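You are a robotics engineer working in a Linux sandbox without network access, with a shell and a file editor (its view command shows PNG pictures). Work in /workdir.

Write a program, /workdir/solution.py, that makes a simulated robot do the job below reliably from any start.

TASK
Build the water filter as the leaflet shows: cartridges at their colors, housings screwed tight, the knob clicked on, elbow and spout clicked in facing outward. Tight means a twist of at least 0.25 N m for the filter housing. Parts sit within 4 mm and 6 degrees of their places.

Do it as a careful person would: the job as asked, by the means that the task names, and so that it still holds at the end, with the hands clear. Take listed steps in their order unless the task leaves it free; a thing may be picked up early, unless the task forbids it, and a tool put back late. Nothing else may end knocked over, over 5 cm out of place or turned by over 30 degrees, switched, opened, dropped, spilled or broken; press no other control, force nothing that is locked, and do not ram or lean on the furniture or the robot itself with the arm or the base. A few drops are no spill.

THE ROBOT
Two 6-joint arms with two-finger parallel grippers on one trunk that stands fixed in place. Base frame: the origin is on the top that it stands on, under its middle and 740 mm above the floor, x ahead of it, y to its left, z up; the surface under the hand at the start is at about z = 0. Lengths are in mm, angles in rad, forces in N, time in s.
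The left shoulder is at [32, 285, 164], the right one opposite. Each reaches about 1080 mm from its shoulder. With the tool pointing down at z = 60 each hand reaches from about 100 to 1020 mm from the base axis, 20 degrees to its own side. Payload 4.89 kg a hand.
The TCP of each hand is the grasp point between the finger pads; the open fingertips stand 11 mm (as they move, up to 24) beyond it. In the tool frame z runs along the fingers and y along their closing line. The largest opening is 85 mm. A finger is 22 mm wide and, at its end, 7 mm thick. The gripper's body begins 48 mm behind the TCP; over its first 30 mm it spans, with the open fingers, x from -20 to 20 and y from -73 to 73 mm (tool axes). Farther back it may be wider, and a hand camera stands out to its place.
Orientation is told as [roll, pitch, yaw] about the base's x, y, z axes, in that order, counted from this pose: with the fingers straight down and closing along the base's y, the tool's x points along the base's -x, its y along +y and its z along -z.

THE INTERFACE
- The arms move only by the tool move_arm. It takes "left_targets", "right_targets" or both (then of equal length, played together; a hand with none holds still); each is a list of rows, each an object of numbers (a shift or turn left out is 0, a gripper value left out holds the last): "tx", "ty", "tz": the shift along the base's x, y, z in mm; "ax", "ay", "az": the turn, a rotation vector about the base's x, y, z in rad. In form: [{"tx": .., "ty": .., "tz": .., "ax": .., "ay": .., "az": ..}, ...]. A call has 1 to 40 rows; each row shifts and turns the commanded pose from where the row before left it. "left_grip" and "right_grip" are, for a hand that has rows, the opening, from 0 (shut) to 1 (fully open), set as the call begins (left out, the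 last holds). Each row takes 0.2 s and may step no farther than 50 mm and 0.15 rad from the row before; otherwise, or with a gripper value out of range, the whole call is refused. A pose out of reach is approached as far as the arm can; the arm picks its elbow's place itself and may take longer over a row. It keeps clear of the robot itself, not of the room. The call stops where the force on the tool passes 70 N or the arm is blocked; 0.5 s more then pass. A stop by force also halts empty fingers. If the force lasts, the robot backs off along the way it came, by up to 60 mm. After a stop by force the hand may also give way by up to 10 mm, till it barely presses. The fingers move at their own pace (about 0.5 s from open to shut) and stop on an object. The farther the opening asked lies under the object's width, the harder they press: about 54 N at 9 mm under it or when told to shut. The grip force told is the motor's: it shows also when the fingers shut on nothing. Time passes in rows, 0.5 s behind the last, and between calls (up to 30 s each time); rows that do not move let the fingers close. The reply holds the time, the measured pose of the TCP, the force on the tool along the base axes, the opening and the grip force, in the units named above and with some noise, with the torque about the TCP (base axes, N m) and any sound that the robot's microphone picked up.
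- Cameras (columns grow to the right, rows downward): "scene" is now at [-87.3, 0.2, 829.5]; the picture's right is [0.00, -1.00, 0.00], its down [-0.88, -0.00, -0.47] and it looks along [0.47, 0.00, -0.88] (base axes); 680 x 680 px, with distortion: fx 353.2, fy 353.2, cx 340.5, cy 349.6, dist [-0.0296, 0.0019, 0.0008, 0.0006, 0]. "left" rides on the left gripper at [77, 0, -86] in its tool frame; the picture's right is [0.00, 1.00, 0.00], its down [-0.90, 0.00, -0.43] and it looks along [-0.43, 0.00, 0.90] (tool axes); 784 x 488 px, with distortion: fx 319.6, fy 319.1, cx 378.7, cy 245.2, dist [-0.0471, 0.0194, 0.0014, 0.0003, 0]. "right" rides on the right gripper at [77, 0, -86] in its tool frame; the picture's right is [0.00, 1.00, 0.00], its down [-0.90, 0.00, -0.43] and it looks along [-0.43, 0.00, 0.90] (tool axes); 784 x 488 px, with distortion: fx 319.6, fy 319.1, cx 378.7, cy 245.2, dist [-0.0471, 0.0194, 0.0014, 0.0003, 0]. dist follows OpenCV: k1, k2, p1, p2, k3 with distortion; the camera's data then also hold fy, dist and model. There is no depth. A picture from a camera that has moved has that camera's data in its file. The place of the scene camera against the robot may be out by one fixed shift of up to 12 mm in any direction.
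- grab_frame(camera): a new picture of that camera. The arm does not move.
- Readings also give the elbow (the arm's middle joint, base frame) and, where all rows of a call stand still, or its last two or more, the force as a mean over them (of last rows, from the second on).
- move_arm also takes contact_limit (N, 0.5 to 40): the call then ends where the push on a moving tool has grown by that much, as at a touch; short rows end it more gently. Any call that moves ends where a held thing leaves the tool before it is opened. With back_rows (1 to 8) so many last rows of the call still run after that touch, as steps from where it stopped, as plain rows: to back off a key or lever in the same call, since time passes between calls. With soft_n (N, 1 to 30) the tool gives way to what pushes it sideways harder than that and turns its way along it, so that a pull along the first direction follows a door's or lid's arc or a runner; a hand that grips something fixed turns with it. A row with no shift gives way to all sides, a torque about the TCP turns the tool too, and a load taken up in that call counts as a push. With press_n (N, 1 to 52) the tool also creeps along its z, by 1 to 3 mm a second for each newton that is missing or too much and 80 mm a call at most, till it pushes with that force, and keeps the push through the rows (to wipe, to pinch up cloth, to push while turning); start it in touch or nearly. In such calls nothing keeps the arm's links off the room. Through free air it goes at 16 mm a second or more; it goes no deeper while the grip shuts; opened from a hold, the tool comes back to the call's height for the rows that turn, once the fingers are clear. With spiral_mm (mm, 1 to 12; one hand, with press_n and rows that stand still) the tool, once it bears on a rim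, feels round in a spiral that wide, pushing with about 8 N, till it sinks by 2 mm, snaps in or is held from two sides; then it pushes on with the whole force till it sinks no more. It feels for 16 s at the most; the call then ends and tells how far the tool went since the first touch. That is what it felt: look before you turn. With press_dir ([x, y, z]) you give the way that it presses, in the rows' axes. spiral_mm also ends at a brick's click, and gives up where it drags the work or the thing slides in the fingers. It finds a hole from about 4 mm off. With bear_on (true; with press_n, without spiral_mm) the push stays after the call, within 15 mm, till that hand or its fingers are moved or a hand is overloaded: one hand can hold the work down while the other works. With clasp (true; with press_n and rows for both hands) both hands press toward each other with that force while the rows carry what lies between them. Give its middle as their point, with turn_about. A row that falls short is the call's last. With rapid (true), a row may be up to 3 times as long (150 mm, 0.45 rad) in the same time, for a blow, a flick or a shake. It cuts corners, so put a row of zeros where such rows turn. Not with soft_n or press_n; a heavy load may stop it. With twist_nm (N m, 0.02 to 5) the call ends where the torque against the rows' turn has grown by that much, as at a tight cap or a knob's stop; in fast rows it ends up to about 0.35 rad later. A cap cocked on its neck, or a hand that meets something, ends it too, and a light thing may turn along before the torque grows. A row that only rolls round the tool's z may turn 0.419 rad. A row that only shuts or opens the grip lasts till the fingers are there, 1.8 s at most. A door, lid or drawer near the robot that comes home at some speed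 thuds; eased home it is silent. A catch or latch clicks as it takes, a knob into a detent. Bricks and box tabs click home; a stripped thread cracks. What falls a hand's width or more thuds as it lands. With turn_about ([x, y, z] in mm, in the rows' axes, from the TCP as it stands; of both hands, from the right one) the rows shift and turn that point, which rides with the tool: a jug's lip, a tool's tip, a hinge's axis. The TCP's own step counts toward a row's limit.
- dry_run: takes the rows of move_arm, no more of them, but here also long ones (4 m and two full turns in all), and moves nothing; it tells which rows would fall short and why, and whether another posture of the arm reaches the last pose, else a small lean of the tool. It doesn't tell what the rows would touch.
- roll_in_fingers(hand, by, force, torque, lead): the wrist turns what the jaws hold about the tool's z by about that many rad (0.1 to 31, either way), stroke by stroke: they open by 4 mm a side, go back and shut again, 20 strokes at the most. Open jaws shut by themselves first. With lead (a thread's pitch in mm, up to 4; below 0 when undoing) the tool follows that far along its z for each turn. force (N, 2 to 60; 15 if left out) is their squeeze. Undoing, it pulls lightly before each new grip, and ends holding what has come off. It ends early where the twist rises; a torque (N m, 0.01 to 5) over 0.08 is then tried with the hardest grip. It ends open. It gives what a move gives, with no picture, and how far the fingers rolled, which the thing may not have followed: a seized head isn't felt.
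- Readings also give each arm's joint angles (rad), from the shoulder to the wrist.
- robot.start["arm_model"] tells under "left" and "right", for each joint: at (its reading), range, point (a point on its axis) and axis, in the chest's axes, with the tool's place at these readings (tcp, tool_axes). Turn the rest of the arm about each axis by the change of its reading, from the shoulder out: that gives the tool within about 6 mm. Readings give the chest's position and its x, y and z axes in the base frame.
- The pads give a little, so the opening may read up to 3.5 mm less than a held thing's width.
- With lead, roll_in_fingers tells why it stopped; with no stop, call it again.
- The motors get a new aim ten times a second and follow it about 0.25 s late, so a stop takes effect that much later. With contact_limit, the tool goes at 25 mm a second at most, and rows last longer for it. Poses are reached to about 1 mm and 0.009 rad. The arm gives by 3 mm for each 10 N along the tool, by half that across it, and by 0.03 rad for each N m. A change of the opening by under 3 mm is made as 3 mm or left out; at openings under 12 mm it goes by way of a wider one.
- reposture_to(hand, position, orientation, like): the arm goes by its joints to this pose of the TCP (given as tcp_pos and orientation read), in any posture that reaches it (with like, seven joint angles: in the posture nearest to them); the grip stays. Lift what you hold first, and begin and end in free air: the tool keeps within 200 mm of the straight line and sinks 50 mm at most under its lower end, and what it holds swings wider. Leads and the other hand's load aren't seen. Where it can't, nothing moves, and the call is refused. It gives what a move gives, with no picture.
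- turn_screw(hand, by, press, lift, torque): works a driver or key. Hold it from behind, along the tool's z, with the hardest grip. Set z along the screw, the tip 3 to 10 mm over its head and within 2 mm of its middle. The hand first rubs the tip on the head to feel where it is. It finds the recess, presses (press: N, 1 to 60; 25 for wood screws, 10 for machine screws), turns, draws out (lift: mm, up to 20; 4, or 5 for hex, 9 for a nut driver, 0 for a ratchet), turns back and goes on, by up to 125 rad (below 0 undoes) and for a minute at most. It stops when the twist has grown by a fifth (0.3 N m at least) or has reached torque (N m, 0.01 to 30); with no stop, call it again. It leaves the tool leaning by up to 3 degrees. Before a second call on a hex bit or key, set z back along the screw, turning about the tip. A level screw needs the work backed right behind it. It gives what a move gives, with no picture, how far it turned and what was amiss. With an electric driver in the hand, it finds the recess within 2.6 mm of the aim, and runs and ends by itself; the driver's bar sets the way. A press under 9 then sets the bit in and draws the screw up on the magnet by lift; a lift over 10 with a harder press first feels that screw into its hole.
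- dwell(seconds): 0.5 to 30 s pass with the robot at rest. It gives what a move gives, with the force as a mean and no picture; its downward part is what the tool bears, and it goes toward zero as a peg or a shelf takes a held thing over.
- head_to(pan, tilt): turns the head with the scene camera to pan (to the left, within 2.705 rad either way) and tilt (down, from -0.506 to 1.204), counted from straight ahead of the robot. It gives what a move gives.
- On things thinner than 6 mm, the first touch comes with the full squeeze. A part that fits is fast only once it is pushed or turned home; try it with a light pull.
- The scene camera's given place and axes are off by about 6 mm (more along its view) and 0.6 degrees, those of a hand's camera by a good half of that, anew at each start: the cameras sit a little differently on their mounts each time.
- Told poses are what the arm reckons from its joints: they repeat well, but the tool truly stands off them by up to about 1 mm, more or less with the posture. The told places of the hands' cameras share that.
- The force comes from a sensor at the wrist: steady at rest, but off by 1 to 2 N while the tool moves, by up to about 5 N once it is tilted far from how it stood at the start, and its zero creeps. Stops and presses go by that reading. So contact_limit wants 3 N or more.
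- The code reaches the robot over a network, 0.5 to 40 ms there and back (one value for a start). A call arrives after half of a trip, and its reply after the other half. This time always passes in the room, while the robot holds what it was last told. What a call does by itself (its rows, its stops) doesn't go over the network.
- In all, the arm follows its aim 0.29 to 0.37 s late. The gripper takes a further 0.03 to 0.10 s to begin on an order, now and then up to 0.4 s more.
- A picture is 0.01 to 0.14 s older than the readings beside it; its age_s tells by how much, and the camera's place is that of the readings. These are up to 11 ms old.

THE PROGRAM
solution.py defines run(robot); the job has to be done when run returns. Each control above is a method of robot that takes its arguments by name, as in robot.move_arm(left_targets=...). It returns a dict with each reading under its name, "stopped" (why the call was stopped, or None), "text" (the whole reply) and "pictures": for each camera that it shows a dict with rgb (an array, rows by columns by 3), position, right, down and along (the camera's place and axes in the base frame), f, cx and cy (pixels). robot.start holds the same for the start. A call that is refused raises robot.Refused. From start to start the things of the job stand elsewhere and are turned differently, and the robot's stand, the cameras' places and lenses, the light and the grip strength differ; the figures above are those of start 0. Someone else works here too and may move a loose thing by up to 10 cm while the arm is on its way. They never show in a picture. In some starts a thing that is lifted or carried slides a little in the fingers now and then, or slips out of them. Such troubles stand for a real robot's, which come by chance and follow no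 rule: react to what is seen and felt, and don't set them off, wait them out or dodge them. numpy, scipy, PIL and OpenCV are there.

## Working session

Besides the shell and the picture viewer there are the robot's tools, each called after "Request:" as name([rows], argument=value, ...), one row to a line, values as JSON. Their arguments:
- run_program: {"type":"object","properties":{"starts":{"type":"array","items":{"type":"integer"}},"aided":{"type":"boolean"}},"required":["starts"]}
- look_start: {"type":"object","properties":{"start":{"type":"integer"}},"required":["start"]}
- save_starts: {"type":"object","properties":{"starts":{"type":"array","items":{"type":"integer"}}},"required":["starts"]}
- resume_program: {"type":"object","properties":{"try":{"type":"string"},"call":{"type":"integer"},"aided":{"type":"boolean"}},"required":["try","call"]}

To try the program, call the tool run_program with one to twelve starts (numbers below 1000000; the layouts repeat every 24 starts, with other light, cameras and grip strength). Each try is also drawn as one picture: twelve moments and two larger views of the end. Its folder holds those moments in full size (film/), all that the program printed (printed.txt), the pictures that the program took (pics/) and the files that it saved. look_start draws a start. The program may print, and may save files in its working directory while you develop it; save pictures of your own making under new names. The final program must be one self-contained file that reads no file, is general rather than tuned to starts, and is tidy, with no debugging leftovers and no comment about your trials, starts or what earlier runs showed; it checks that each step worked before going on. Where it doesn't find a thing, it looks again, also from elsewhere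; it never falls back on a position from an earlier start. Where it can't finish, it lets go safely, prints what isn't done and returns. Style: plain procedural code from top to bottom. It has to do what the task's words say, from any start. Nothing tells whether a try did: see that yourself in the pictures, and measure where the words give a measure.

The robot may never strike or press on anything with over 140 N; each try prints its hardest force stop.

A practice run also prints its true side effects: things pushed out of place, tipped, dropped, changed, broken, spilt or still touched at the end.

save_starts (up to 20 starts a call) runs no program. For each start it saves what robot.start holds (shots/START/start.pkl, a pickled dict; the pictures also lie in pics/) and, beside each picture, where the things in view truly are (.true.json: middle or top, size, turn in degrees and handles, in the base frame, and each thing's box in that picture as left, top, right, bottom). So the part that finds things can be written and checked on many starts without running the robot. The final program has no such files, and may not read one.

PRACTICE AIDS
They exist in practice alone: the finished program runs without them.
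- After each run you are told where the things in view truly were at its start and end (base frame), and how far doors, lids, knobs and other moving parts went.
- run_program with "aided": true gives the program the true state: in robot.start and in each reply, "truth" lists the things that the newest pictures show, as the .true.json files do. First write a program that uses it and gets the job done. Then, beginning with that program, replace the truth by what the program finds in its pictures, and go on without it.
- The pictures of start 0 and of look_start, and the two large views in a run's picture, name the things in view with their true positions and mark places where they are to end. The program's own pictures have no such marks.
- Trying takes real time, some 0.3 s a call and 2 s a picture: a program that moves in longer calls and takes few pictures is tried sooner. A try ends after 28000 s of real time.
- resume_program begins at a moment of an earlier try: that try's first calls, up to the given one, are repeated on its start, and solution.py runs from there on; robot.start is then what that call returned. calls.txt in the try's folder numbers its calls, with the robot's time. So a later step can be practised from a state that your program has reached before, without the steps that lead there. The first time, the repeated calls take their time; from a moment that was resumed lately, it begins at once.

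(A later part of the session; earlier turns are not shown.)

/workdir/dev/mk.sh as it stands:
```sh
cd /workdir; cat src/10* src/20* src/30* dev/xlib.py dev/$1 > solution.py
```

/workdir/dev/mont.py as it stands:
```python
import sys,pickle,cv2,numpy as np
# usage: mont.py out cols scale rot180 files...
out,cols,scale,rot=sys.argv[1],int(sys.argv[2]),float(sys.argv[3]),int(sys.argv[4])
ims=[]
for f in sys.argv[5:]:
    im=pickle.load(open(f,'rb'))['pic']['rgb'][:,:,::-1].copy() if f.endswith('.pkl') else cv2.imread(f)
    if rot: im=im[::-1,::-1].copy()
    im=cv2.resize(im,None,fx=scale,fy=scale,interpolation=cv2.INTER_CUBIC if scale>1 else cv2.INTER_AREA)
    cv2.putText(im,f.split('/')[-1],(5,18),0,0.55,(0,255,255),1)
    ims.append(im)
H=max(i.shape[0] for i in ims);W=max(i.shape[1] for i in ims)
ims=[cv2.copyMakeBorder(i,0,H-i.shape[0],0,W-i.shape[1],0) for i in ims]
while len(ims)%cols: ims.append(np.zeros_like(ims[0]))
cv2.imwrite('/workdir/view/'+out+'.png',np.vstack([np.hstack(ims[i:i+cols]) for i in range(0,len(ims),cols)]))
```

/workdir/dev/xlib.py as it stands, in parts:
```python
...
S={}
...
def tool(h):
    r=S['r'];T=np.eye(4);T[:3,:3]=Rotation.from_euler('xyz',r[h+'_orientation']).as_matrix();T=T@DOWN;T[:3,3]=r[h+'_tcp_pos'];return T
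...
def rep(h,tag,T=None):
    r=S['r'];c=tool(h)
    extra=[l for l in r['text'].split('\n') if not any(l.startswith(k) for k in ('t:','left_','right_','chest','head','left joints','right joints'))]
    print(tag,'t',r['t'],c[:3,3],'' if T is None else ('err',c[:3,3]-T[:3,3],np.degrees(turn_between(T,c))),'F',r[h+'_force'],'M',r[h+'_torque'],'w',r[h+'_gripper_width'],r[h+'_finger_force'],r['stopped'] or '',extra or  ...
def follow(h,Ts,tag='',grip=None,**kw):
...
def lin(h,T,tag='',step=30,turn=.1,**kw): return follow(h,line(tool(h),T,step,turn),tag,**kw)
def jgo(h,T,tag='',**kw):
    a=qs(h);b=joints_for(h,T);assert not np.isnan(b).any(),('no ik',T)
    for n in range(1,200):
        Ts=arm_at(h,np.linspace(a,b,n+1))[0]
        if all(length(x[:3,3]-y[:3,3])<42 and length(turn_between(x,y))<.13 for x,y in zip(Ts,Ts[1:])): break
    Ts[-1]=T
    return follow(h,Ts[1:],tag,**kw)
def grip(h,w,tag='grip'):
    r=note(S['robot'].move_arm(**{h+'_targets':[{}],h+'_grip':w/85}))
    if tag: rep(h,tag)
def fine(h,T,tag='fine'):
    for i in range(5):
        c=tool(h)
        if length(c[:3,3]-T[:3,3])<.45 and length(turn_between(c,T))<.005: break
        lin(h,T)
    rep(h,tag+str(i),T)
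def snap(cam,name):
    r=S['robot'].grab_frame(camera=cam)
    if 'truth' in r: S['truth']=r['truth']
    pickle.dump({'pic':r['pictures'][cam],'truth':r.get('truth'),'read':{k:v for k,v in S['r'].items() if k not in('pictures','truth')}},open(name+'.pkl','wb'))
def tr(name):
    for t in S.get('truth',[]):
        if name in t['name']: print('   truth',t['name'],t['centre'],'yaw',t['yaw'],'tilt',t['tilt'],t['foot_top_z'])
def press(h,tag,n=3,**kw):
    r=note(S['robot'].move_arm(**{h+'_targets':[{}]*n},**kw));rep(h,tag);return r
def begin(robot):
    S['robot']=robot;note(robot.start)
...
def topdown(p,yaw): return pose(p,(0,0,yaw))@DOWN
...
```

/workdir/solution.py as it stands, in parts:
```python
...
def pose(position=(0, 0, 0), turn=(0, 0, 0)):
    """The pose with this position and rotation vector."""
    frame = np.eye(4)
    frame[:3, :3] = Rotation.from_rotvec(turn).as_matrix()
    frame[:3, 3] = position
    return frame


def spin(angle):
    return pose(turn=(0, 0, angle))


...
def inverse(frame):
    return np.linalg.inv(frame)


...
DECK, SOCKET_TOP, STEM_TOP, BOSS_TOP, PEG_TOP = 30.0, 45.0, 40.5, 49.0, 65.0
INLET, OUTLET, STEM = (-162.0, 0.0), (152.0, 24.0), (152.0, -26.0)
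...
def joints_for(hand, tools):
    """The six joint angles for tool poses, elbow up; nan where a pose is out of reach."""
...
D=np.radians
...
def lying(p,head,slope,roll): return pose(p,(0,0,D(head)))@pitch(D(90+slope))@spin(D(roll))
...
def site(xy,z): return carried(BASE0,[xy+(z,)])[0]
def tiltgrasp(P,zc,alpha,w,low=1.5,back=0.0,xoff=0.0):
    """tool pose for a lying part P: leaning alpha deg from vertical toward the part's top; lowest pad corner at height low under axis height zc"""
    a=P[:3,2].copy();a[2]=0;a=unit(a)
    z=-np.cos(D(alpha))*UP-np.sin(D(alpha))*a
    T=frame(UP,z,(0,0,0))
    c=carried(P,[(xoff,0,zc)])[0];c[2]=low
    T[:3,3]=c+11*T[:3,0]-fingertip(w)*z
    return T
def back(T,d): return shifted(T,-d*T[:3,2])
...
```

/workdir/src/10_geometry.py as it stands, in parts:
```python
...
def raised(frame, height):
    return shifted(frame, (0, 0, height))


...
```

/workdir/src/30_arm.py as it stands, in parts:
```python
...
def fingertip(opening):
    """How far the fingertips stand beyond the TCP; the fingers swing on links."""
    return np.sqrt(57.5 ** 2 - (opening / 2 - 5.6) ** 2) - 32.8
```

```bash
cd /workdir; cat > dev/t8.py <<'EOF'
import sys;sys.path.insert(0,'/workdir');sys.path.insert(0,'/workdir/dev')
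from solution import *
E=lying((451.3,-202.5,10.7),-122.2,0,-78)
G=tiltgrasp(E,33,30,40,xoff=9)@spin(np.pi)
print(joints_for('right',G),joints_for('right',back(G,60)))
H=inverse(G)@E
for yaw in range(0,360,15):
    P=pose(site(INLET,SOCKET_TOP-5),(0,0,D(yaw)))
    print(yaw,joints_for('right',P@inverse(H)),(P@inverse(H))[:3,2])
EOF
python dev/t8.py; python dev/mont.py a 2 1 0 runs/007_start0/{pre,at,closed,lifted}.pkl
```

```text
[-0.15  0.14  2.67  3.04  1.1  -1.1 ] [-0.25 -0.18  2.67  2.66  1.07 -1.22]
0 [nan nan nan nan nan nan] [ 0.18  0.85 -0.5 ]
15 [nan nan nan nan nan nan] [-0.05  0.86 -0.5 ]
30 [nan nan nan nan nan nan] [-0.27  0.82 -0.5 ]
45 [-0.31 -0.23  2.68  1.52  0.99  0.39] [-0.47  0.73 -0.5 ]
60 [-0.11 -0.05  2.54  1.54  1.04  0.35] [-0.64  0.58 -0.5 ]
75 [0.06 0.07 2.41 1.5  1.12 0.29] [-0.77  0.39 -0.5 ]
90 [0.21 0.17 2.29 1.45 1.21 0.22] [-0.85  0.18 -0.5 ]
105 [0.35 0.24 2.18 1.4  1.31 0.15] [-0.86 -0.05 -0.5 ]
120 [0.49 0.3  2.1  1.36 1.42 0.09] [-0.82 -0.27 -0.5 ]
135 [0.62 0.34 2.04 1.33 1.53 0.02] [-0.73 -0.47 -0.5 ]
150 [ 0.75  0.36  2.    1.32  1.65 -0.05] [-0.58 -0.64 -0.5 ]
165 [ 0.87  0.37  1.99  1.33  1.77 -0.12] [-0.39 -0.77 -0.5 ]
180 [ 0.98  0.36  2.01  1.35  1.9  -0.2 ] [-0.18 -0.85 -0.5 ]
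195 [ 1.09  0.33  2.06  1.41  2.02 -0.28] [ 0.05 -0.86 -0.5 ]
210 [ 1.2   0.29  2.13  1.49  2.15 -0.39] [ 0.27 -0.82 -0.5 ]
225 [ 1.29  0.24  2.23  1.62  2.28 -0.52] [ 0.47 -0.73 -0.5 ]
240 [ 1.38  0.17  2.36  1.8   2.41 -0.7 ] [ 0.64 -0.58 -0.5 ]
255 [ 1.44  0.11  2.51  2.09  2.52 -0.95] [ 0.77 -0.39 -0.5 ]
270 [nan nan nan nan nan nan] [ 0.85 -0.18 -0.5 ]
285 [nan nan nan nan nan nan] [ 0.86  0.05 -0.5 ]
300 [nan nan nan nan nan nan] [ 0.82  0.27 -0.5 ]
315 [nan nan nan nan nan nan] [ 0.73  0.47 -0.5 ]
330 [nan nan nan nan nan nan] [ 0.58  0.64 -0.5 ]
345 [nan nan nan nan nan nan] [ 0.39  0.77 -0.5 ]
```

View /workdir/view/a.png

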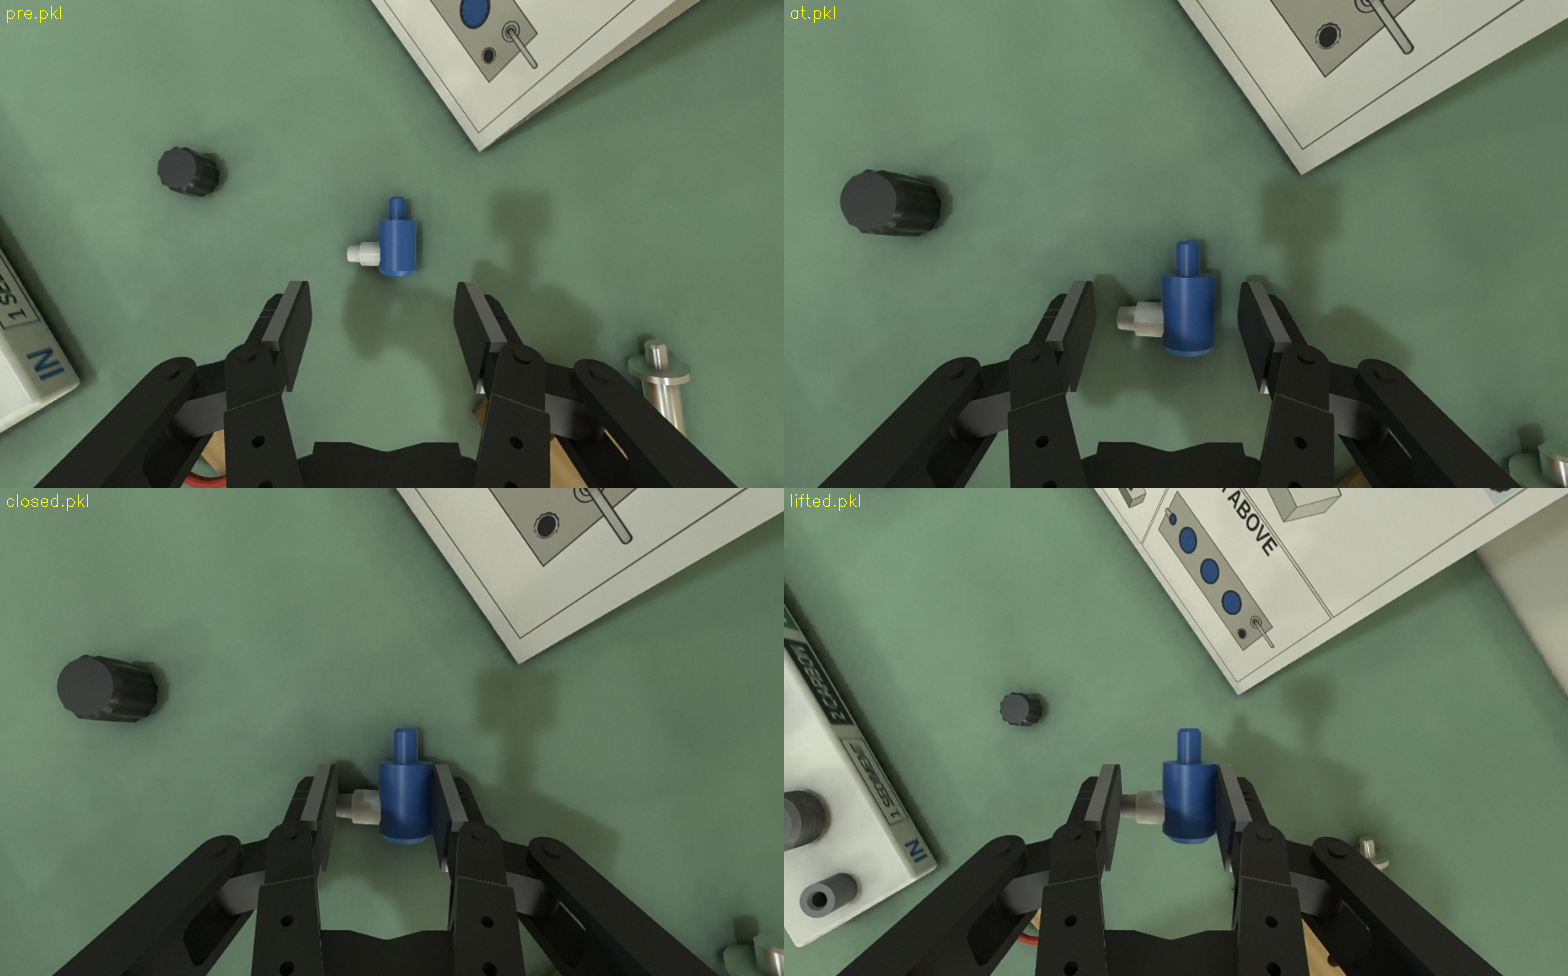

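```bash
cd /workdir; cat > dev/x3.py <<'EOF'
def run(robot):
    begin(robot);h='right'
    E=lying((451.3,-202.5,10.7),-122.2,0,-78)
    G=tiltgrasp(E,33,30,40,xoff=9)@spin(np.pi)
    jgo(h,raised(back(G,60),100),'above',grip=60)
    lin(h,back(G,60),'pre');snap(h,'pre')
    lin(h,back(G,10),'near');fine(h,G);snap(h,'at')
    grip(h,30);snap(h,'closed');tr('elbow')
    H=inverse(tool(h))@E
    lin(h,raised(tool(h),120),'lift');snap(h,'lifted');tr('elbow')
    print('H',H.tolist())
    P=pose(site(INLET,SOCKET_TOP),(0,0,D(90)))
    jgo(h,raised(P,80)@inverse(H),'over')
    lin(h,raised(P,8)@inverse(H));fine(h,raised(P,4)@inverse(H));snap(h,'over');tr('elbow')
    for d in (-3,-6,-9,-12,-15):
        lin(h,raised(P,d)@inverse(H),'down%d'%d,contact_limit=6,step=1.5)
        press(h,'  still');snap(h,'d%d'%-d);tr('elbow')
        if S['r'][h+'_force'][2]>8: break
EOF
sh dev/mk.sh x3.py
```

```text
(no output)
```

Request:
run_program(starts=[0], aided=true)

```text
start 0: the program ran to its end; ended at 33 s after 36 calls; force stops 0; side effects: wf elbow is still touched; picture: runs/008_start0/film.png
truly, at the start (base frame, mm): water filter base middle [177.0, -10.0, 33.0], turned 89.0 degrees; seal ring middle [281.0, -266.0, 15.0], turned -80.0 degrees; white filter cartridge middle [358.0, 122.0, 45.0], turned 51.0 degrees; seal ring middle [296.0, -349.0, 15.0], turned -80.0 degrees; black filter cartridge middle [404.0, 474.0, 45.0], turned -133.0 degrees; seal ring middle [311.0, -432.0, 15.0], turned -80.0 degrees; green filter cartridge middle [172.0, 278.0, 45.0], turned 60.0 degrees; filter housing middle [364.0, 258.0, 28.0], turned 39.0 degrees; filter housing middle [272.0, 393.0, 28.0], turned 173.0 degrees; filter housing middle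 [604.0, 307.0, 28.0], turned -35.0 degrees; inlet elbow middle [432.0, -217.0, 9.0], turned -32.0 degrees; flow knob middle [354.0, -124.0, 11.0], turned -126.0 degrees; filter spout middle [533.0, -439.0, 10.0], turned -20.0 degrees; water filter leaflet middle [594.0, 10.0, 133.0], turned -87.0 degrees; spout holder middle [457.0, -389.0, 11.0], turned -79.0 degrees
truly, at the end (base frame, mm): water filter base middle [177.0, -10.0, 33.0], turned 89.0 degrees; seal ring middle [281.0, -266.0, 15.0], turned -80.0 degrees; white filter cartridge middle [358.0, 122.0, 45.0], turned 51.0 degrees; seal ring middle [296.0, -349.0, 15.0], turned -80.0 degrees; black filter cartridge middle [404.0, 474.0, 45.0], turned -133.0 degrees; seal ring middle [311.0, -432.0, 15.0], turned -80.0 degrees; green filter cartridge middle [172.0, 278.0, 45.0], turned 60.0 degrees; filter housing middle [364.0, 258.0, 28.0], turned 39.0 degrees; filter housing middle [272.0, 393.0, 28.0], turned 173.0 degrees; filter housing middle [604.0, 307.0, 28.0], turned -35.0 degrees; inlet elbow middle [174.0, -163.0, 56.0], turned -91.0 degrees; flow knob middle [354.0, -124.0, 11.0], turned -126.0 degrees; filter spout middle [533.0, -439.0, 10.0], turned -20.0 degrees; seal rest middle [296.0, -349.0, 6.0], turned -80.0 degrees; water filter leaflet middle [594.0, 10.0, 133.0], turned -87.0 degrees; spout holder middle [457.0, -389.0, 11.0], turned -79.0 degrees
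22, 0.001196920824435048, -8.803138010473276], [0.18227610480979636, 0.8474432866894102, -0.49861337473078043, 31.871660933542124], [0.0, 0.0, 0.0, 1.0]]
over t 14.9 [ 192.9 -167.1  159.5] ('err', array([ 0.56,  0.  , -0.42]), array([0.3 , 0.12, 0.22])) F [-0.5, 2.2, -0.6] M [-0.1, 0.07, 0.27] w 40.0 45.2  
fine4 t 20.3 [ 193.1 -166.8   84.1] ('err', array([0.76, 0.3 , 0.18]), array([-0.11,  0.33, -0.19])) F [-0.8, 2.0, -0.9] M [-0.11, 0.09, 0.25] w 40.0 44.6  
   truth inlet elbow [175.0, -163.0, 72.0] yaw -91.0 tilt 0 [49.0, 95.0]
down-3 t 21.9 [ 191.8 -167.    76.7] ('err', array([-0.54,  0.1 , -0.22]), array([-0.11, -0.2 ,  0.3 ])) F [-0.4, 2.9, 0.4] M [-0.2, -0.05, 0.38] w 40.0 44.5  
  still t 23.2 [ 191.8 -167.    76.7]  F [-0.4, 2.8, 0.3] M [-0.19, -0.04, 0.36] w 40.0 44.4  
   truth inlet elbow [174.0, -163.0, 65.0] yaw -90.0 tilt 0 [42.0, 87.0]
down-6 t 24.2 [ 192.  -167.1   74.4] ('err', array([-0.34,  0.  ,  0.48]), array([-0.11,  0.33, -0.19])) F [0.1, 2.9, 0.3] M [-0.2, 0.0, 0.38] w 40.0 45.0  
  still t 25.5 [ 192.  -167.    74.4]  F [-0.1, 2.5, 0.1] M [-0.16, 0.01, 0.32] w 40.0 45.5  
   truth inlet elbow [174.0, -163.0, 62.0] yaw -91.0 tilt 1 [40.0, 85.0]
down-9 t 26.7 [ 191.9 -167.2   70.6] ('err', array([-0.44, -0.1 , -0.32]), array([ 0.41, -0.07, -0.15])) F [-0.6, 2.6, 0.0] M [-0.19, 0.11, 0.38] w 40.0 44.5  
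  still t 27.9 [ 191.9 -167.2   70.6]  F [-0.3, 2.5, -0.2] M [-0.17, 0.06, 0.36] w 40.0 44.7  
   truth inlet elbow [174.0, -164.0, 58.0] yaw -91.0 tilt 1 [36.0, 81.0]
down-12 t 29.0 [ 192.1 -167.2   68.1] ('err', array([-0.24, -0.1 ,  0.18]), array([-0.11,  0.09,  0.22])) F [-2.1, 5.5, 4.0] M [-0.15, 0.19, 0.3] w 40.0 44.4  
  still t 30.2 [ 192.1 -167.3   68.1]  F [-2.0, 5.4, 4.0] M [-0.16, 0.19, 0.31] w 40.0 44.8  
   truth inlet elbow [174.0, -164.0, 56.0] yaw -91.0 tilt 0 [33.0, 79.0]
down-15 t 31.4 [ 192.1 -167.    68. ] ('err', array([-0.24,  0.1 ,  3.08]), array([-0.25,  0.36,  0.17])) F [-0.5, 3.3, 1.8] M [-0.19, 0.02, 0.36] w 40.0 44.8 stopped in row 3 (right hand): the force on the tool changed by as much as was asked; the commanded pose now lies on the row's line, as far along as the tool got ["stopped in row 3 (right hand): the force on the tool changed by as much as was asked; the commanded pose now lies on the row's line, as far along as the tool got"]
  still t 32.7 [ 192.1 -167.    68.1]  F [-2.8, 2.9, 1.6] M [-0.17, 0.01, 0.29] w 40.0 44.3  
   truth inlet elbow [174.0, -163.0, 56.0] yaw -91.0 tilt 0 [33.0, 79.0]
```

```bash
cd /workdir; d=$(ls -d runs/* | tail -1); cat $d/printed.txt; cat $d/calls.txt | cut -c1-120; python dev/mont.py a 2 1 0 $d/{pre,lifted,over,d9}.pkl
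```

```text
above t 2.7 [ 409.4 -252.5  178.7] ('err', array([ 0.14,  0.23, -0.07]), array([-0.12, -0.34, -0.07])) F [-1.9, -0.6, 1.9] M [-0.06, -0.14, -0.08] w 60.4 0.1  
pre t 4.1 [ 408.9 -253.7   78.9] ('err', array([-0.36, -0.97,  0.13]), array([0.03, 0.22, 0.13])) F [-1.5, -0.6, 1.0] M [-0.01, -0.14, -0.06] w 60.4 0.0  
near t 5.2 [ 422.6 -231.6   35.1] ('err', array([ 0.02, -0.02, -0.36]), array([-0.12,  0.19,  0.07])) F [-1.2, -0.4, 0.9] M [-0.03, -0.1, -0.03] w 60.4 0.0  
fine4 t 8.5 [ 425.2 -227.3   27.2] ('err', array([-0.05,  0.05,  0.4 ]), array([-0.02,  0.13,  0.07])) F [-2.6, -0.4, 1.3] M [-0.07, -0.27, -0.15] w 60.4 0.0  
grip t 9.6 [ 425.3 -227.4   27.4]  F [-1.5, -0.5, 1.0] M [-0.03, -0.17, -0.07] w 40.0 45.0  
   truth inlet elbow [432.0, -217.0, 9.0] yaw -32.0 tilt 90 [-5.0, 24.0]
lift t 11.0 [ 424.8 -227.4  147.7] ('err', array([-0.5,  0. ,  0.3]), array([0., 0., 0.])) F [-0.6, -0.1, 0.2] M [-0.04, -0.03, -0.05] w 40.0 44.6  
   truth inlet elbow [432.0, -217.0, 129.0] yaw -32.0 tilt 90 [115.0, 144.0]
H [[0.10349852679665413, 0.48775484111467315, 0.8668236671435094, -21.94543211025659], [0.9777849848337258, -0.20960699132960622, 0.001196920824435048, -8.803138010473276], [0.18227610480979636, 0.8474432866894102, -0.49861337473078043, 31.871660933542124], [0.0, 0.0, 0.0, 1.0]]
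over t 14.9 [ 192.9 -167.1  159.5] ('err', array([ 0.56,  0.  , -0.42]), array([0.3 , 0.12, 0.22])) F [-0.5, 2.2, -0.6] M [-0.1, 0.07, 0.27] w 40.0 45.2  
fine4 t 20.3 [ 193.1 -166.8   84.1] ('err', array([0.76, 0.3 , 0.18]), array([-0.11,  0.33, -0.19])) F [-0.8, 2.0, -0.9] M [-0.11, 0.09, 0.25] w 40.0 44.6  
   truth inlet elbow [175.0, -163.0, 72.0] yaw -91.0 tilt 0 [49.0, 95.0]
down-3 t 21.9 [ 191.8 -167.    76.7] ('err', array([-0.54,  0.1 , -0.22]), array([-0.11, -0.2 ,  0.3 ])) F [-0.4, 2.9, 0.4] M [-0.2, -0.05, 0.38] w 40.0 44.5  
  still t 23.2 [ 191.8 -167.    76.7]  F [-0.4, 2.8, 0.3] M [-0.19, -0.04, 0.36] w 40.0 44.4  
   truth inlet elbow [174.0, -163.0, 65.0] yaw -90.0 tilt 0 [42.0, 87.0]
down-6 t 24.2 [ 192.  -167.1   74.4] ('err', array([-0.34,  0.  ,  0.48]), array([-0.11,  0.33, -0.19])) F [0.1, 2.9, 0.3] M [-0.2, 0.0, 0.38] w 40.0 45.0  
  still t 25.5 [ 192.  -167.    74.4]  F [-0.1, 2.5, 0.1] M [-0.16, 0.01, 0.32] w 40.0 45.5  
   truth inlet elbow [174.0, -163.0, 62.0] yaw -91.0 tilt 1 [40.0, 85.0]
down-9 t 26.7 [ 191.9 -167.2   70.6] ('err', array([-0.44, -0.1 , -0.32]), array([ 0.41, -0.07, -0.15])) F [-0.6, 2.6, 0.0] M [-0.19, 0.11, 0.38] w 40.0 44.5  
  still t 27.9 [ 191.9 -167.2   70.6]  F [-0.3, 2.5, -0.2] M [-0.17, 0.06, 0.36] w 40.0 44.7  
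   truth inlet elbow [174.0, -164.0, 58.0] yaw -91.0 tilt 1 [36.0, 81.0]
down-12 t 29.0 [ 192.1 -167.2   68.1] ('err', array([-0.24, -0.1 ,  0.18]), array([-0.11,  0.09,  0.22])) F [-2.1, 5.5, 4.0] M [-0.15, 0.19, 0.3] w 40.0 44.4  
  still t 30.2 [ 192.1 -167.3   68.1]  F [-2.0, 5.4, 4.0] M [-0.16, 0.19, 0.31] w 40.0 44.8  
   truth inlet elbow [174.0, -164.0, 56.0] yaw -91.0 tilt 0 [33.0, 79.0]
down-15 t 31.4 [ 192.1 -167.    68. ] ('err', array([-0.24,  0.1 ,  3.08]), array([-0.25,  0.36,  0.17])) F [-0.5, 3.3, 1.8] M [-0.19, 0.02, 0.36] w 40.0 44.8 stopped in row 3 (right hand): the force on the tool changed by as much as was asked; the commanded pose now lies on the row's line, as far along as the tool got ["stopped in row 3 (right hand): the force on the tool changed by as much as was asked; the commanded pose now lies on the row's line, as far along as the tool got"]
  still t 32.7 [ 192.1 -167.    68.1]  F [-2.8, 2.9, 1.6] M [-0.17, 0.01, 0.29] w 40.0 44.3  
   truth inlet elbow [174.0, -163.0, 56.0] yaw -91.0 tilt 0 [33.0, 79.0]
1 2.7 s move_arm
2 4.1 s move_arm
3 4.1 s grab_frame
4 5.2 s move_arm
5 6.0 s move_arm
6 6.8 s move_arm
7 7.7 s move_arm
8 8.5 s move_arm
9 8.5 s grab_frame
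10 9.6 s move_arm
11 9.6 s grab_frame
12 11.0 s move_arm
13 11.0 s grab_frame
14 14.9 s move_arm
15 16.1 s move_arm
16 16.9 s move_arm
17 17.8 s move_arm
18 18.6 s move_arm
19 19.4 s move_arm
20 20.3 s move_arm
21 20.3 s grab_frame
22 21.9 s move_arm
23 23.2 s move_arm
24 23.2 s grab_frame
25 24.2 s move_arm
26 25.5 s move_arm
27 25.5 s grab_frame
28 26.7 s move_arm
29 27.9 s move_arm
30 28.0 s grab_frame
31 29.0 s move_arm
32 30.2 s move_arm
33 30.3 s grab_frame
34 31.4 s move_arm
35 32.7 s move_arm
36 32.7 s grab_frame
```

View /workdir/view/a.png

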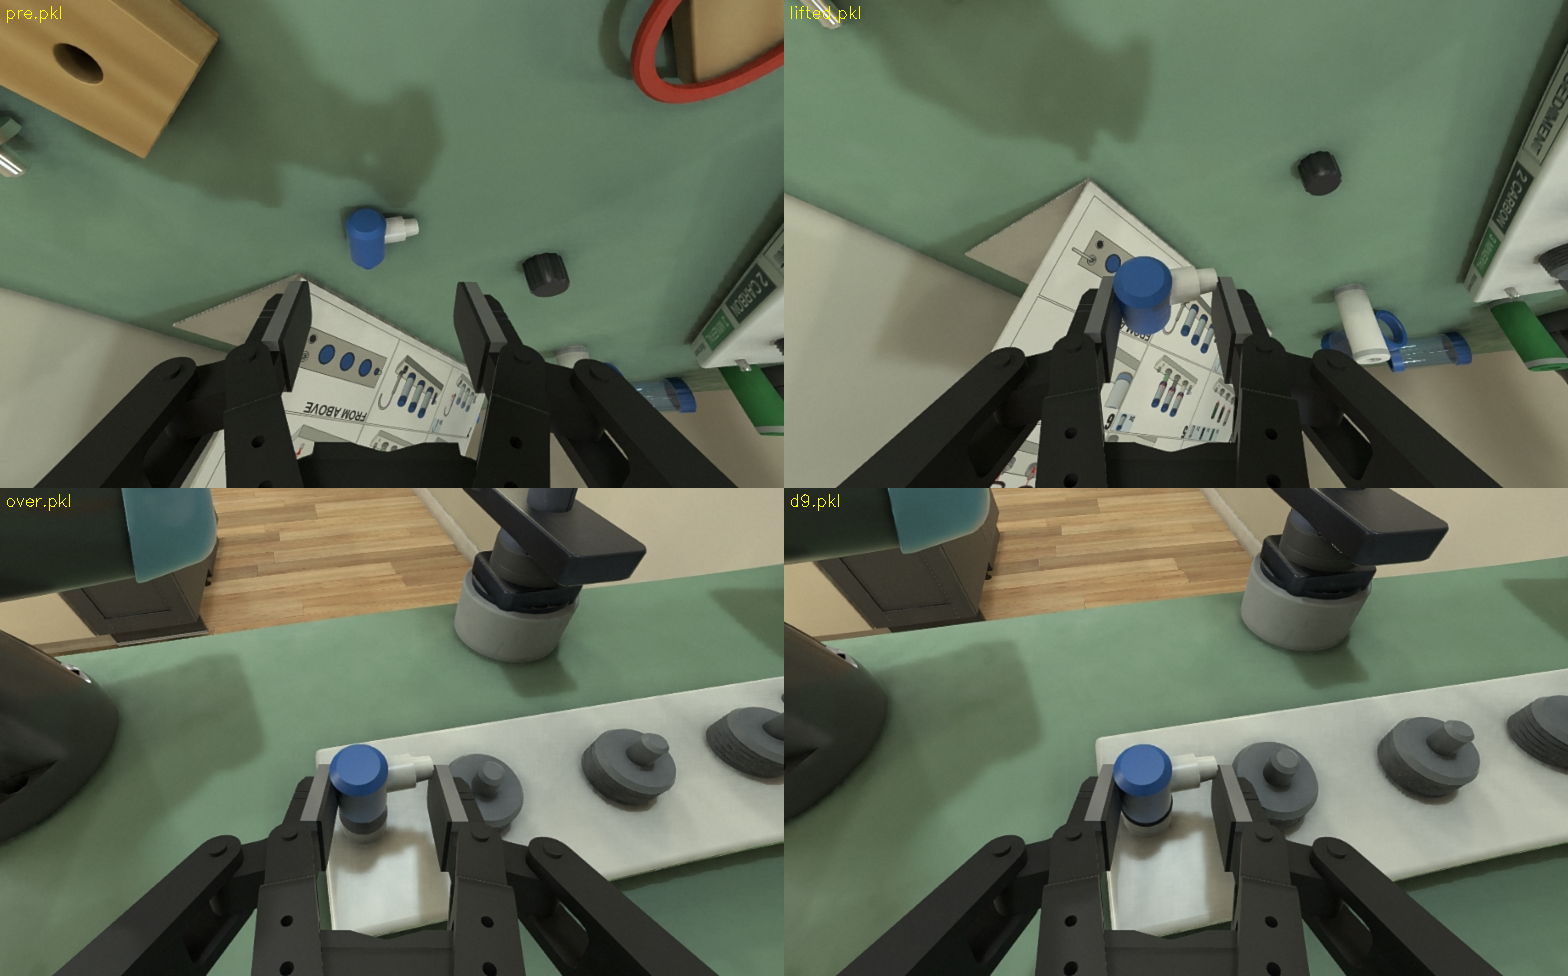

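```bash
cd /workdir; cat > dev/x3.py <<'EOF'
def run(robot):
    begin(robot);h='right'
    grip(h,56);snap(h,'rel');tr('elbow')
    lin(h,back(tool(h),50));lin(h,raised(tool(h),60),'away');snap(h,'away');tr('elbow')
    T=topdown(site(INLET,33+44),D(-90))
    jgo(h,raised(T,60),'above',grip=40);snap(h,'above')
    lin(h,raised(T,5));fine(h,T);grip(h,12);snap(h,'held');tr('elbow')
    lin(h,topdown(T[:3,3],D(0)),'turn',turn=.3)
    lin(h,topdown(T[:3,3],D(89)),'turn',turn=.3);snap(h,'turned');tr('elbow')
    for n in (5,10,15,20,25,30,35,40,45):
        r=press(h,'press%d'%n,press_n=n)
        if 'click' in r['text']: break
    print(r.keys());print(r['text'])
    snap(h,'pressed');tr('elbow')
    lin(h,topdown(tool(h)[:3,3],D(70)),'turnback',turn=.05,twist_nm=0.3);snap(h,'t2');tr('elbow');tr('base')
    lin(h,raised(tool(h),10),'pull',step=1,contact_limit=4);snap(h,'t3');tr('elbow');tr('base')
EOF
sh dev/mk.sh x3.py
```

```text
(no output)
```

Request:
resume_program(try="008_start0", call=35, aided=true)

```text
start 0: the program ran to its end; ended at 65 s after 32 calls; force stops 0; side effects: wf elbow is still touched; picture: runs/009_start0/film.png
truly, at the start (base frame, mm): water filter base middle [177.0, -10.0, 33.0], turned 89.0 degrees; seal ring middle [281.0, -266.0, 15.0], turned -80.0 degrees; white filter cartridge middle [358.0, 122.0, 45.0], turned 51.0 degrees; seal ring middle [296.0, -349.0, 15.0], turned -80.0 degrees; black filter cartridge middle [404.0, 474.0, 45.0], turned -133.0 degrees; seal ring middle [311.0, -432.0, 15.0], turned -80.0 degrees; green filter cartridge middle [172.0, 278.0, 45.0], turned 60.0 degrees; filter housing middle [364.0, 258.0, 28.0], turned 39.0 degrees; filter housing middle [272.0, 393.0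, 28.0], turned 173.0 degrees; filter housing middle [604.0, 307.0, 28.0], turned -35.0 degrees; inlet elbow middle [432.0, -217.0, 9.0], turned -32.0 degrees; flow knob middle [354.0, -124.0, 11.0], turned -126.0 degrees; filter spout middle [533.0, -439.0, 10.0], turned -20.0 degrees; water filter leaflet middle [594.0, 10.0, 133.0], turned -87.0 degrees; spout holder middle [457.0, -389.0, 11.0], turned -79.0 degrees
truly, at the end (base frame, mm): water filter base middle [177.0, -11.0, 33.0], turned 89.0 degrees; seal ring middle [281.0, -266.0, 15.0], turned -80.0 degrees; white filter cartridge middle [358.0, 122.0, 45.0], turned 51.0 degrees; seal ring middle [296.0, -349.0, 15.0], turned -80.0 degrees; black filter cartridge middle [404.0, 474.0, 45.0], turned -133.0 degrees; seal ring middle [311.0, -432.0, 15.0], turned -80.0 degrees; green filter cartridge middle [172.0, 278.0, 45.0], turned 60.0 degrees; filter housing middle [364.0, 258.0, 28.0], turned 39.0 degrees; filter housing middle [272.0, 393.0, 28.0], turned 173.0 degrees; filter housing middle [604.0, 307.0, 28.0], turned -35.0 degrees; inlet elbow middle [173.0, -181.0, 55.0], turned 87.0 degrees; flow knob middle [354.0, -124.0, 11.0], turned -126.0 degrees; filter spout middle [533.0, -439.0, 10.0], turned -20.0 degrees; seal rest middle [296.0, -349.0, 6.0], turned -80.0 degrees; water filter leaflet middle [594.0, 10.0, 133.0], turned -87.0 degrees; spout holder middle [457.0, -389.0, 11.0], turned -79.0 degrees
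rce', 'left_torque', 'left_gripper_width', 'left_finger_force', 'left_joint angles', 'left_elbow', 'right_tcp_pos', 'right_orientation', 'right_force', 'right_mean force', 'right_torque', 'right_gripper_width', 'right_finger_force', 'right_joint angles', 'right_elbow', "right joints allow a turn about the tool's z of", 'chest position', 'chest axes', 'head pan, tilt', 'truth', 'pictures'])
t: 60.7
left_tcp_pos: [529.0, 186.4, 337.1]
left_orientation: [0.0, 0.0, 0.0]
left_force: [0.3, -0.2, 0.0]
left_mean force: [0.27, -0.08, 0.09]
left_torque: [0.04, 0.05, 0.0]
left_gripper_width: 85.2
left_finger_force: 0.1
left_joint angles: [0.204, 0.035, 0.0, 1.56, 1.595, 1.571, 0.204]
left_elbow: [72.7, 410.1, 588.9]
right_tcp_pos: [174.1, -171.5, 73.4]
right_orientation: [0.002, 0.0, 1.552]
right_force: [-10.7, -5.3, 41.9]
right_mean force: [-10.65, -5.53, 42.17]
right_torque: [-0.14, 0.21, 0.03]
right_gripper_width: 22.0
right_finger_force: 46.7
right_joint angles: [0.628, -0.422, 0.0, 2.641, 2.217, 1.569, -0.923]
right_elbow: [-85.0, -516.9, 552.1]
right joints allow a turn about the tool's z of: [3.84, -2.094]
chest position: [0.1, 0.2, 164.1]
chest axes: [[1.0, 0.0, 0.0002], [0.0, 1.0, -0.0002], [-0.0002, 0.0002, 1.0]]
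head pan, tilt: [0.002, 1.082]
   truth inlet elbow [173.0, -181.0, 55.0] yaw 87.0 tilt 0 [32.0, 77.0]
turnback t 63.0 [ 174.3 -170.9   70.4] ('err', array([ 0.2,  0.6, -3. ]), array([-0.16, -0.13,  7.18])) F [-0.3, 0.8, 0.7] M [0.01, 0.02, -0.37] w 21.6 46.9 stopped in row 5 (right hand): the torque grew by the amount asked; the commanded pose is now the measured one ['stopped in row 5 (right hand): the torque grew by the amount asked; the commanded pose is now the measured one']
   truth inlet elbow [173.0, -181.0, 55.0] yaw 87.0 tilt 0 [32.0, 77.0]
   truth water filter base [177.0, -10.0, 33.0] yaw 89.0 tilt 0 [0.0, 65.0]
pull t 64.7 [ 174.  -171.    70.2] ('err', array([ -0.3,  -0.1, -10.2]), array([ 0.11, -0.03,  0.11])) F [-0.4, -1.1, 0.1] M [-0.02, 0.09, -0.23] w 21.6 47.3 stopped in row 6 (right hand): the force on the tool changed by as much as was asked; the commanded pose now lies on the row's line, as far along as the tool got ["stopped in row 6 (right hand): the force on the tool changed by as much as was asked; the commanded pose now lies on the row's line, as far along as the tool got"]
   truth inlet elbow [173.0, -181.0, 55.0] yaw 87.0 tilt 0 [32.0, 77.0]
   truth water filter base [177.0, -11.0, 33.0] yaw 89.0 tilt 0 [0.0, 65.0]
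```

```bash
cd /workdir; d=$(ls -d runs/* | tail -1); echo $d; cut -c1-420 $d/printed.txt
```

```text
runs/009_start0
grip t 33.7 [ 193.1 -167.8   68.3]  F [-0.5, 2.2, 0.3] M [-0.14, -0.03, 0.29] w 56.8 0.0  
   truth inlet elbow [174.0, -163.0, 56.0] yaw -91.0 tilt 0 [33.0, 78.0]
away t 36.0 [ 235.6 -176.2  153.1] ('err', array([ 0.1, -0.2, -0.2]), array([-0.01, -0.06, -0.  ])) F [-0.4, 1.8, -0.7] M [-0.09, 0.1, 0.21] w 56.8 0.1  
   truth inlet elbow [174.0, -163.0, 56.0] yaw -91.0 tilt 0 [33.0, 78.0]
above t 39.7 [ 174.3 -172.3  136.6] ('err', array([ 0.11, -0.13, -0.4 ]), array([ 0.  , -0.17,  0.27])) F [0.2, -0.8, -0.4] M [0.13, 0.03, -0.02] w 39.6 0.1  
fine4 t 44.9 [ 174.9 -172.7   76.4] ('err', array([ 0.71, -0.53, -0.6 ]), array([-0.51, -0.29,  0.39])) F [-0.2, -0.2, -0.4] M [0.04, -0.02, -0.03] w 39.6 0.0  
grip t 45.9 [ 174.4 -172.7   76.4]  F [-0.6, 0.1, 0.2] M [0.0, -0.07, -0.02] w 22.0 46.5  
   truth inlet elbow [175.0, -163.0, 56.0] yaw -91.0 tilt 0 [33.0, 79.0]
turn t 47.8 [ 174.8 -172.    76.7] ('err', array([ 0.61,  0.17, -0.3 ]), array([0.  , 0.17, 0.  ])) F [0.5, 0.6, 0.0] M [-0.07, 0.05, 0.0] w 22.0 46.2  
turn t 49.6 [ 174.4 -171.8   77. ] ('err', array([0.21, 0.37, 0.  ]), array([ 0.  , -0.  , -0.13])) F [-0.7, 1.3, 0.3] M [-0.08, -0.1, -0.01] w 22.0 46.5  
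   truth inlet elbow [174.0, -182.0, 57.0] yaw 87.0 tilt 0 [34.0, 79.0]
press5 t 50.9 [ 174.5 -171.7   76.2]  F [1.0, 0.7, 5.8] M [0.12, -0.04, -0.02] w 22.0 46.7  
press10 t 52.1 [ 174.7 -171.4   76.2]  F [0.3, 1.0, 8.5] M [0.03, 0.0, 0.0] w 22.0 46.3  
press15 t 53.3 [ 174.2 -171.8   76. ]  F [-4.9, -3.7, 21.0] M [-0.01, 0.08, 0.0] w 22.0 46.1  
press20 t 54.5 [ 174.7 -171.3   76. ]  F [-4.7, -3.2, 25.1] M [-0.01, 0.13, -0.01] w 22.0 46.7  
press25 t 55.8 [ 174.1 -171.6   75.2]  F [-4.5, -3.4, 22.7] M [0.05, 0.15, -0.01] w 22.0 46.5  ['heard: snap']
press30 t 57.0 [ 174.1 -171.5   75.2]  F [-8.3, -3.9, 29.5] M [0.06, 0.08, 0.04] w 22.0 46.7  
press35 t 58.2 [ 174.1 -171.5   75.1]  F [-9.0, -4.7, 35.1] M [-0.04, 0.19, 0.06] w 22.0 46.7  
press40 t 59.5 [ 174.2 -171.5   75.1]  F [-10.0, -6.0, 41.4] M [-0.04, 0.28, 0.03] w 22.0 46.5  
press45 t 60.7 [ 174.1 -171.5   73.4]  F [-10.7, -5.3, 41.9] M [-0.14, 0.21, 0.03] w 22.0 46.7  
dict_keys(['stopped', 'text', 't', 'left_tcp_pos', 'left_orientation', 'left_force', 'left_mean force', 'left_torque', 'left_gripper_width', 'left_finger_force', 'left_joint angles', 'left_elbow', 'right_tcp_pos', 'right_orientation', 'right_force', 'right_mean force', 'right_torque', 'right_gripper_width', 'right_finger_force', 'right_joint angles', 'right_elbow', "right joints allow a turn about the tool's z of", '
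t: 60.7
left_tcp_pos: [529.0, 186.4, 337.1]
left_orientation: [0.0, 0.0, 0.0]
left_force: [0.3, -0.2, 0.0]
left_mean force: [0.27, -0.08, 0.09]
left_torque: [0.04, 0.05, 0.0]
left_gripper_width: 85.2
left_finger_force: 0.1
left_joint angles: [0.204, 0.035, 0.0, 1.56, 1.595, 1.571, 0.204]
left_elbow: [72.7, 410.1, 588.9]
right_tcp_pos: [174.1, -171.5, 73.4]
right_orientation: [0.002, 0.0, 1.552]
right_force: [-10.7, -5.3, 41.9]
right_mean force: [-10.65, -5.53, 42.17]
right_torque: [-0.14, 0.21, 0.03]
right_gripper_width: 22.0
right_finger_force: 46.7
right_joint angles: [0.628, -0.422, 0.0, 2.641, 2.217, 1.569, -0.923]
right_elbow: [-85.0, -516.9, 552.1]
right joints allow a turn about the tool's z of: [3.84, -2.094]
chest position: [0.1, 0.2, 164.1]
chest axes: [[1.0, 0.0, 0.0002], [0.0, 1.0, -0.0002], [-0.0002, 0.0002, 1.0]]
head pan, tilt: [0.002, 1.082]
   truth inlet elbow [173.0, -181.0, 55.0] yaw 87.0 tilt 0 [32.0, 77.0]
turnback t 63.0 [ 174.3 -170.9   70.4] ('err', array([ 0.2,  0.6, -3. ]), array([-0.16, -0.13,  7.18])) F [-0.3, 0.8, 0.7] M [0.01, 0.02, -0.37] w 21.6 46.9 stopped in row 5 (right hand): the torque grew by the amount asked; the commanded pose is now the measured one ['stopped in row 5 (right hand): the torque grew by the amount asked; the commanded pose is now the measured one']
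   truth inlet elbow [173.0, -181.0, 55.0] yaw 87.0 tilt 0 [32.0, 77.0]
   truth water filter base [177.0, -10.0, 33.0] yaw 89.0 tilt 0 [0.0, 65.0]
pull t 64.7 [ 174.  -171.    70.2] ('err', array([ -0.3,  -0.1, -10.2]), array([ 0.11, -0.03,  0.11])) F [-0.4, -1.1, 0.1] M [-0.02, 0.09, -0.23] w 21.6 47.3 stopped in row 6 (right hand): the force on the tool changed by as much as was asked; the commanded pose now lies on the row's line, as far along as the tool got ["stopped in row 6 (right hand): the force on the tool changed by as much as was asked; the commande
   truth inlet elbow [173.0, -181.0, 55.0] yaw 87.0 tilt 0 [32.0, 77.0]
   truth water filter base [177.0, -11.0, 33.0] yaw 89.0 tilt 0 [0.0, 65.0]
```

```bash
cd /workdir
python - <<'EOF'
import re
s=open('/workdir/dev/xlib.py').read()
s=s.replace("""if not any(l.startswith(k) for k in ('t:','left_','right_','chest','head','left joints','right joints'))]""","""if not any(l.startswith(k) for k in ('t:','left_','right_','chest','head','left joints','right joints','stopped'))]""")
s=s.replace("r['stopped'] or '',extra","(r['stopped'] or '')[:75],extra")
open('/workdir/dev/xlib.py','w').write(s)
EOF
cat > dev/x3.py <<'EOF'
def run(robot):
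    begin(robot);h='right'
    grip(h,40);lin(h,raised(tool(h),120),'up')
    T=topdown((281,-266,9.5+fingertip(53)),D(100))
    jgo(h,raised(T,100),'above',grip=70);snap(h,'above')
    lin(h,raised(T,5));fine(h,T);snap(h,'w70')
    for w in (55,52,49,45):
        grip(h,w);snap(h,'w%d'%w);tr('ring')
    grip(h,60);snap(h,'w60');grip(h,52);
    lin(h,raised(T,100),'lift');snap(h,'lift');tr('ring')
EOF
sh dev/mk.sh x3.py
```

```text
(no output)
```

Request:
resume_program(try="009_start0", call=58, aided=true)

```text
start 0: the program ran to its end; ended at 74 s after 24 calls; force stops 0; side effects: none; picture: runs/010_start0/film.png
truly, at the start (base frame, mm): water filter base middle [177.0, -10.0, 33.0], turned 89.0 degrees; seal ring middle [281.0, -266.0, 15.0], turned -80.0 degrees; white filter cartridge middle [358.0, 122.0, 45.0], turned 51.0 degrees; seal ring middle [296.0, -349.0, 15.0], turned -80.0 degrees; black filter cartridge middle [404.0, 474.0, 45.0], turned -133.0 degrees; seal ring middle [311.0, -432.0, 15.0], turned -80.0 degrees; green filter cartridge middle [172.0, 278.0, 45.0], turned 60.0 degrees; filter housing middle [364.0, 258.0, 28.0], turned 39.0 degrees; filter housing middle [272.0, 393.0, 28.0], turned 173.0 degrees; filter housing middle [604.0, 307.0, 28.0], turned -35.0 degrees; inlet elbow middle [432.0, -217.0, 9.0], turned -32.0 degrees; flow knob middle [354.0, -124.0, 11.0], turned -126.0 degrees; filter spout middle [533.0, -439.0, 10.0], turned -20.0 degrees; water filter leaflet middle [594.0, 10.0, 133.0], turned -87.0 degrees; spout holder middle [457.0, -389.0, 11.0], turned -79.0 degrees
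truly, at the end (base frame, mm): water filter base middle [177.0, -10.0, 33.0], turned 89.0 degrees; seal ring middle [281.0, -265.0, 15.0], turned -80.0 degrees; white filter cartridge middle [358.0, 122.0, 45.0], turned 51.0 degrees; seal ring middle [296.0, -349.0, 15.0], turned -80.0 degrees; black filter cartridge middle [404.0, 474.0, 45.0], turned -133.0 degrees; seal ring middle [311.0, -432.0, 15.0], turned -80.0 degrees; green filter cartridge middle [172.0, 278.0, 45.0], turned 60.0 degrees; filter housing middle [364.0, 258.0, 28.0], turned 39.0 degrees; filter housing middle [272.0, 393.0, 28.0], turned 173.0 degrees; filter housing middle [604.0, 307.0, 28.0], turned -35.0 degrees; inlet elbow middle [173.0, -181.0, 55.0], turned 87.0 degrees; flow knob middle [354.0, -124.0, 11.0], turned -126.0 degrees; filter spout middle [533.0, -439.0, 10.0], turned -20.0 degrees; seal rest middle [296.0, -349.0, 6.0], turned -80.0 degrees; spout holder middle [457.0, -389.0, 11.0], turned -79.0 degrees; water filter leaflet middle [594.0, 10.0, 133.0], turned -87.0 degrees
grip t 57.2 [ 174.  -171.6   75.2]  F [0.1, -0.3, -0.8] M [0.05, 0.01, 0.0] w 40.4 0.1  
up t 58.7 [ 173.4 -172.3  187.3] ('err', array([-0.6, -0.7, -7.9]), array([-0.23,  0.12, -0.  ])) F [0.1, 0.6, -1.1] M [-0.08, -0.01, -0.01] w 40.4 0.0  
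above t 60.1 [ 281.3 -266.1  130.4] ('err', array([ 0.3 , -0.1 ,  0.13]), array([-0.11,  0.27, -0.19])) F [-0.9, 0.5, 0.1] M [-0.09, -0.13, 0.0] w 70.4 0.1  
fine4 t 65.7 [ 281.5 -266.5   29.8] ('err', array([ 0.5 , -0.5 , -0.47]), array([ 0.14, -0.15,  0.32])) F [-0.6, -0.1, -0.8] M [0.03, -0.08, -0.01] w 70.4 0.1  
grip t 66.8 [ 281.6 -266.5   29.8]  F [-0.5, -0.2, -0.4] M [0.04, -0.07, -0.01] w 55.2 0.0  
   truth seal ring [282.0, -266.0, 15.0] yaw -80.0 tilt 0 [12.0, 17.0]
   truth seal ring [296.0, -349.0, 15.0] yaw -80.0 tilt 0 [12.0, 17.0]
   truth seal ring [311.0, -432.0, 15.0] yaw -80.0 tilt 0 [12.0, 17.0]
grip t 68.2 [ 281.6 -266.5   29.8]  F [-0.5, -0.1, -0.3] M [0.01, -0.08, -0.01] w 52.8 0.8  
   truth seal ring [281.0, -266.0, 15.0] yaw -80.0 tilt 0 [12.0, 17.0]
   truth seal ring [296.0, -349.0, 15.0] yaw -80.0 tilt 0 [12.0, 17.0]
   truth seal ring [311.0, -432.0, 15.0] yaw -80.0 tilt 0 [12.0, 17.0]
grip t 69.1 [ 281.6 -266.5   29.7]  F [-0.7, -0.1, -0.3] M [0.04, -0.11, -0.01] w 49.6 0.3  
   truth seal ring [281.0, -266.0, 15.0] yaw -80.0 tilt 0 [12.0, 17.0]
   truth seal ring [296.0, -349.0, 15.0] yaw -80.0 tilt 0 [12.0, 17.0]
   truth seal ring [311.0, -432.0, 15.0] yaw -80.0 tilt 0 [12.0, 17.0]
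grip t 70.2 [ 281.6 -266.2   30.7]  F [-0.9, -0.3, -0.4] M [0.06, -0.14, -0.02] w 46.0 0.5  
   truth seal ring [281.0, -266.0, 15.0] yaw -80.0 tilt 0 [12.0, 17.0]
   truth seal ring [296.0, -349.0, 15.0] yaw -80.0 tilt 0 [12.0, 17.0]
   truth seal ring [311.0, -432.0, 15.0] yaw -80.0 tilt 0 [12.0, 17.0]
grip t 71.2 [ 281.6 -266.2   30.6]  F [-0.6, -0.2, -0.1] M [0.05, -0.09, -0.02] w 60.4 0.1  
grip t 72.3 [ 281.6 -266.2   30.6]  F [-0.5, -0.4, -0.3] M [0.06, -0.07, -0.02] w 52.8 0.9  
lift t 73.8 [ 279.6 -265.7  130.2] ('err', array([-1.4 ,  0.3 , -0.07]), array([ 0.18, -0.38, -0.19])) F [-0.3, -0.2, -0.5] M [0.06, -0.06, -0.03] w 52.4 0.1  
   truth seal ring [281.0, -265.0, 15.0] yaw -80.0 tilt 0 [12.0, 17.0]
   truth seal ring [296.0, -349.0, 15.0] yaw -80.0 tilt 0 [12.0, 17.0]
   truth seal ring [311.0, -432.0, 15.0] yaw -80.0 tilt 0 [12.0, 17.0]
```

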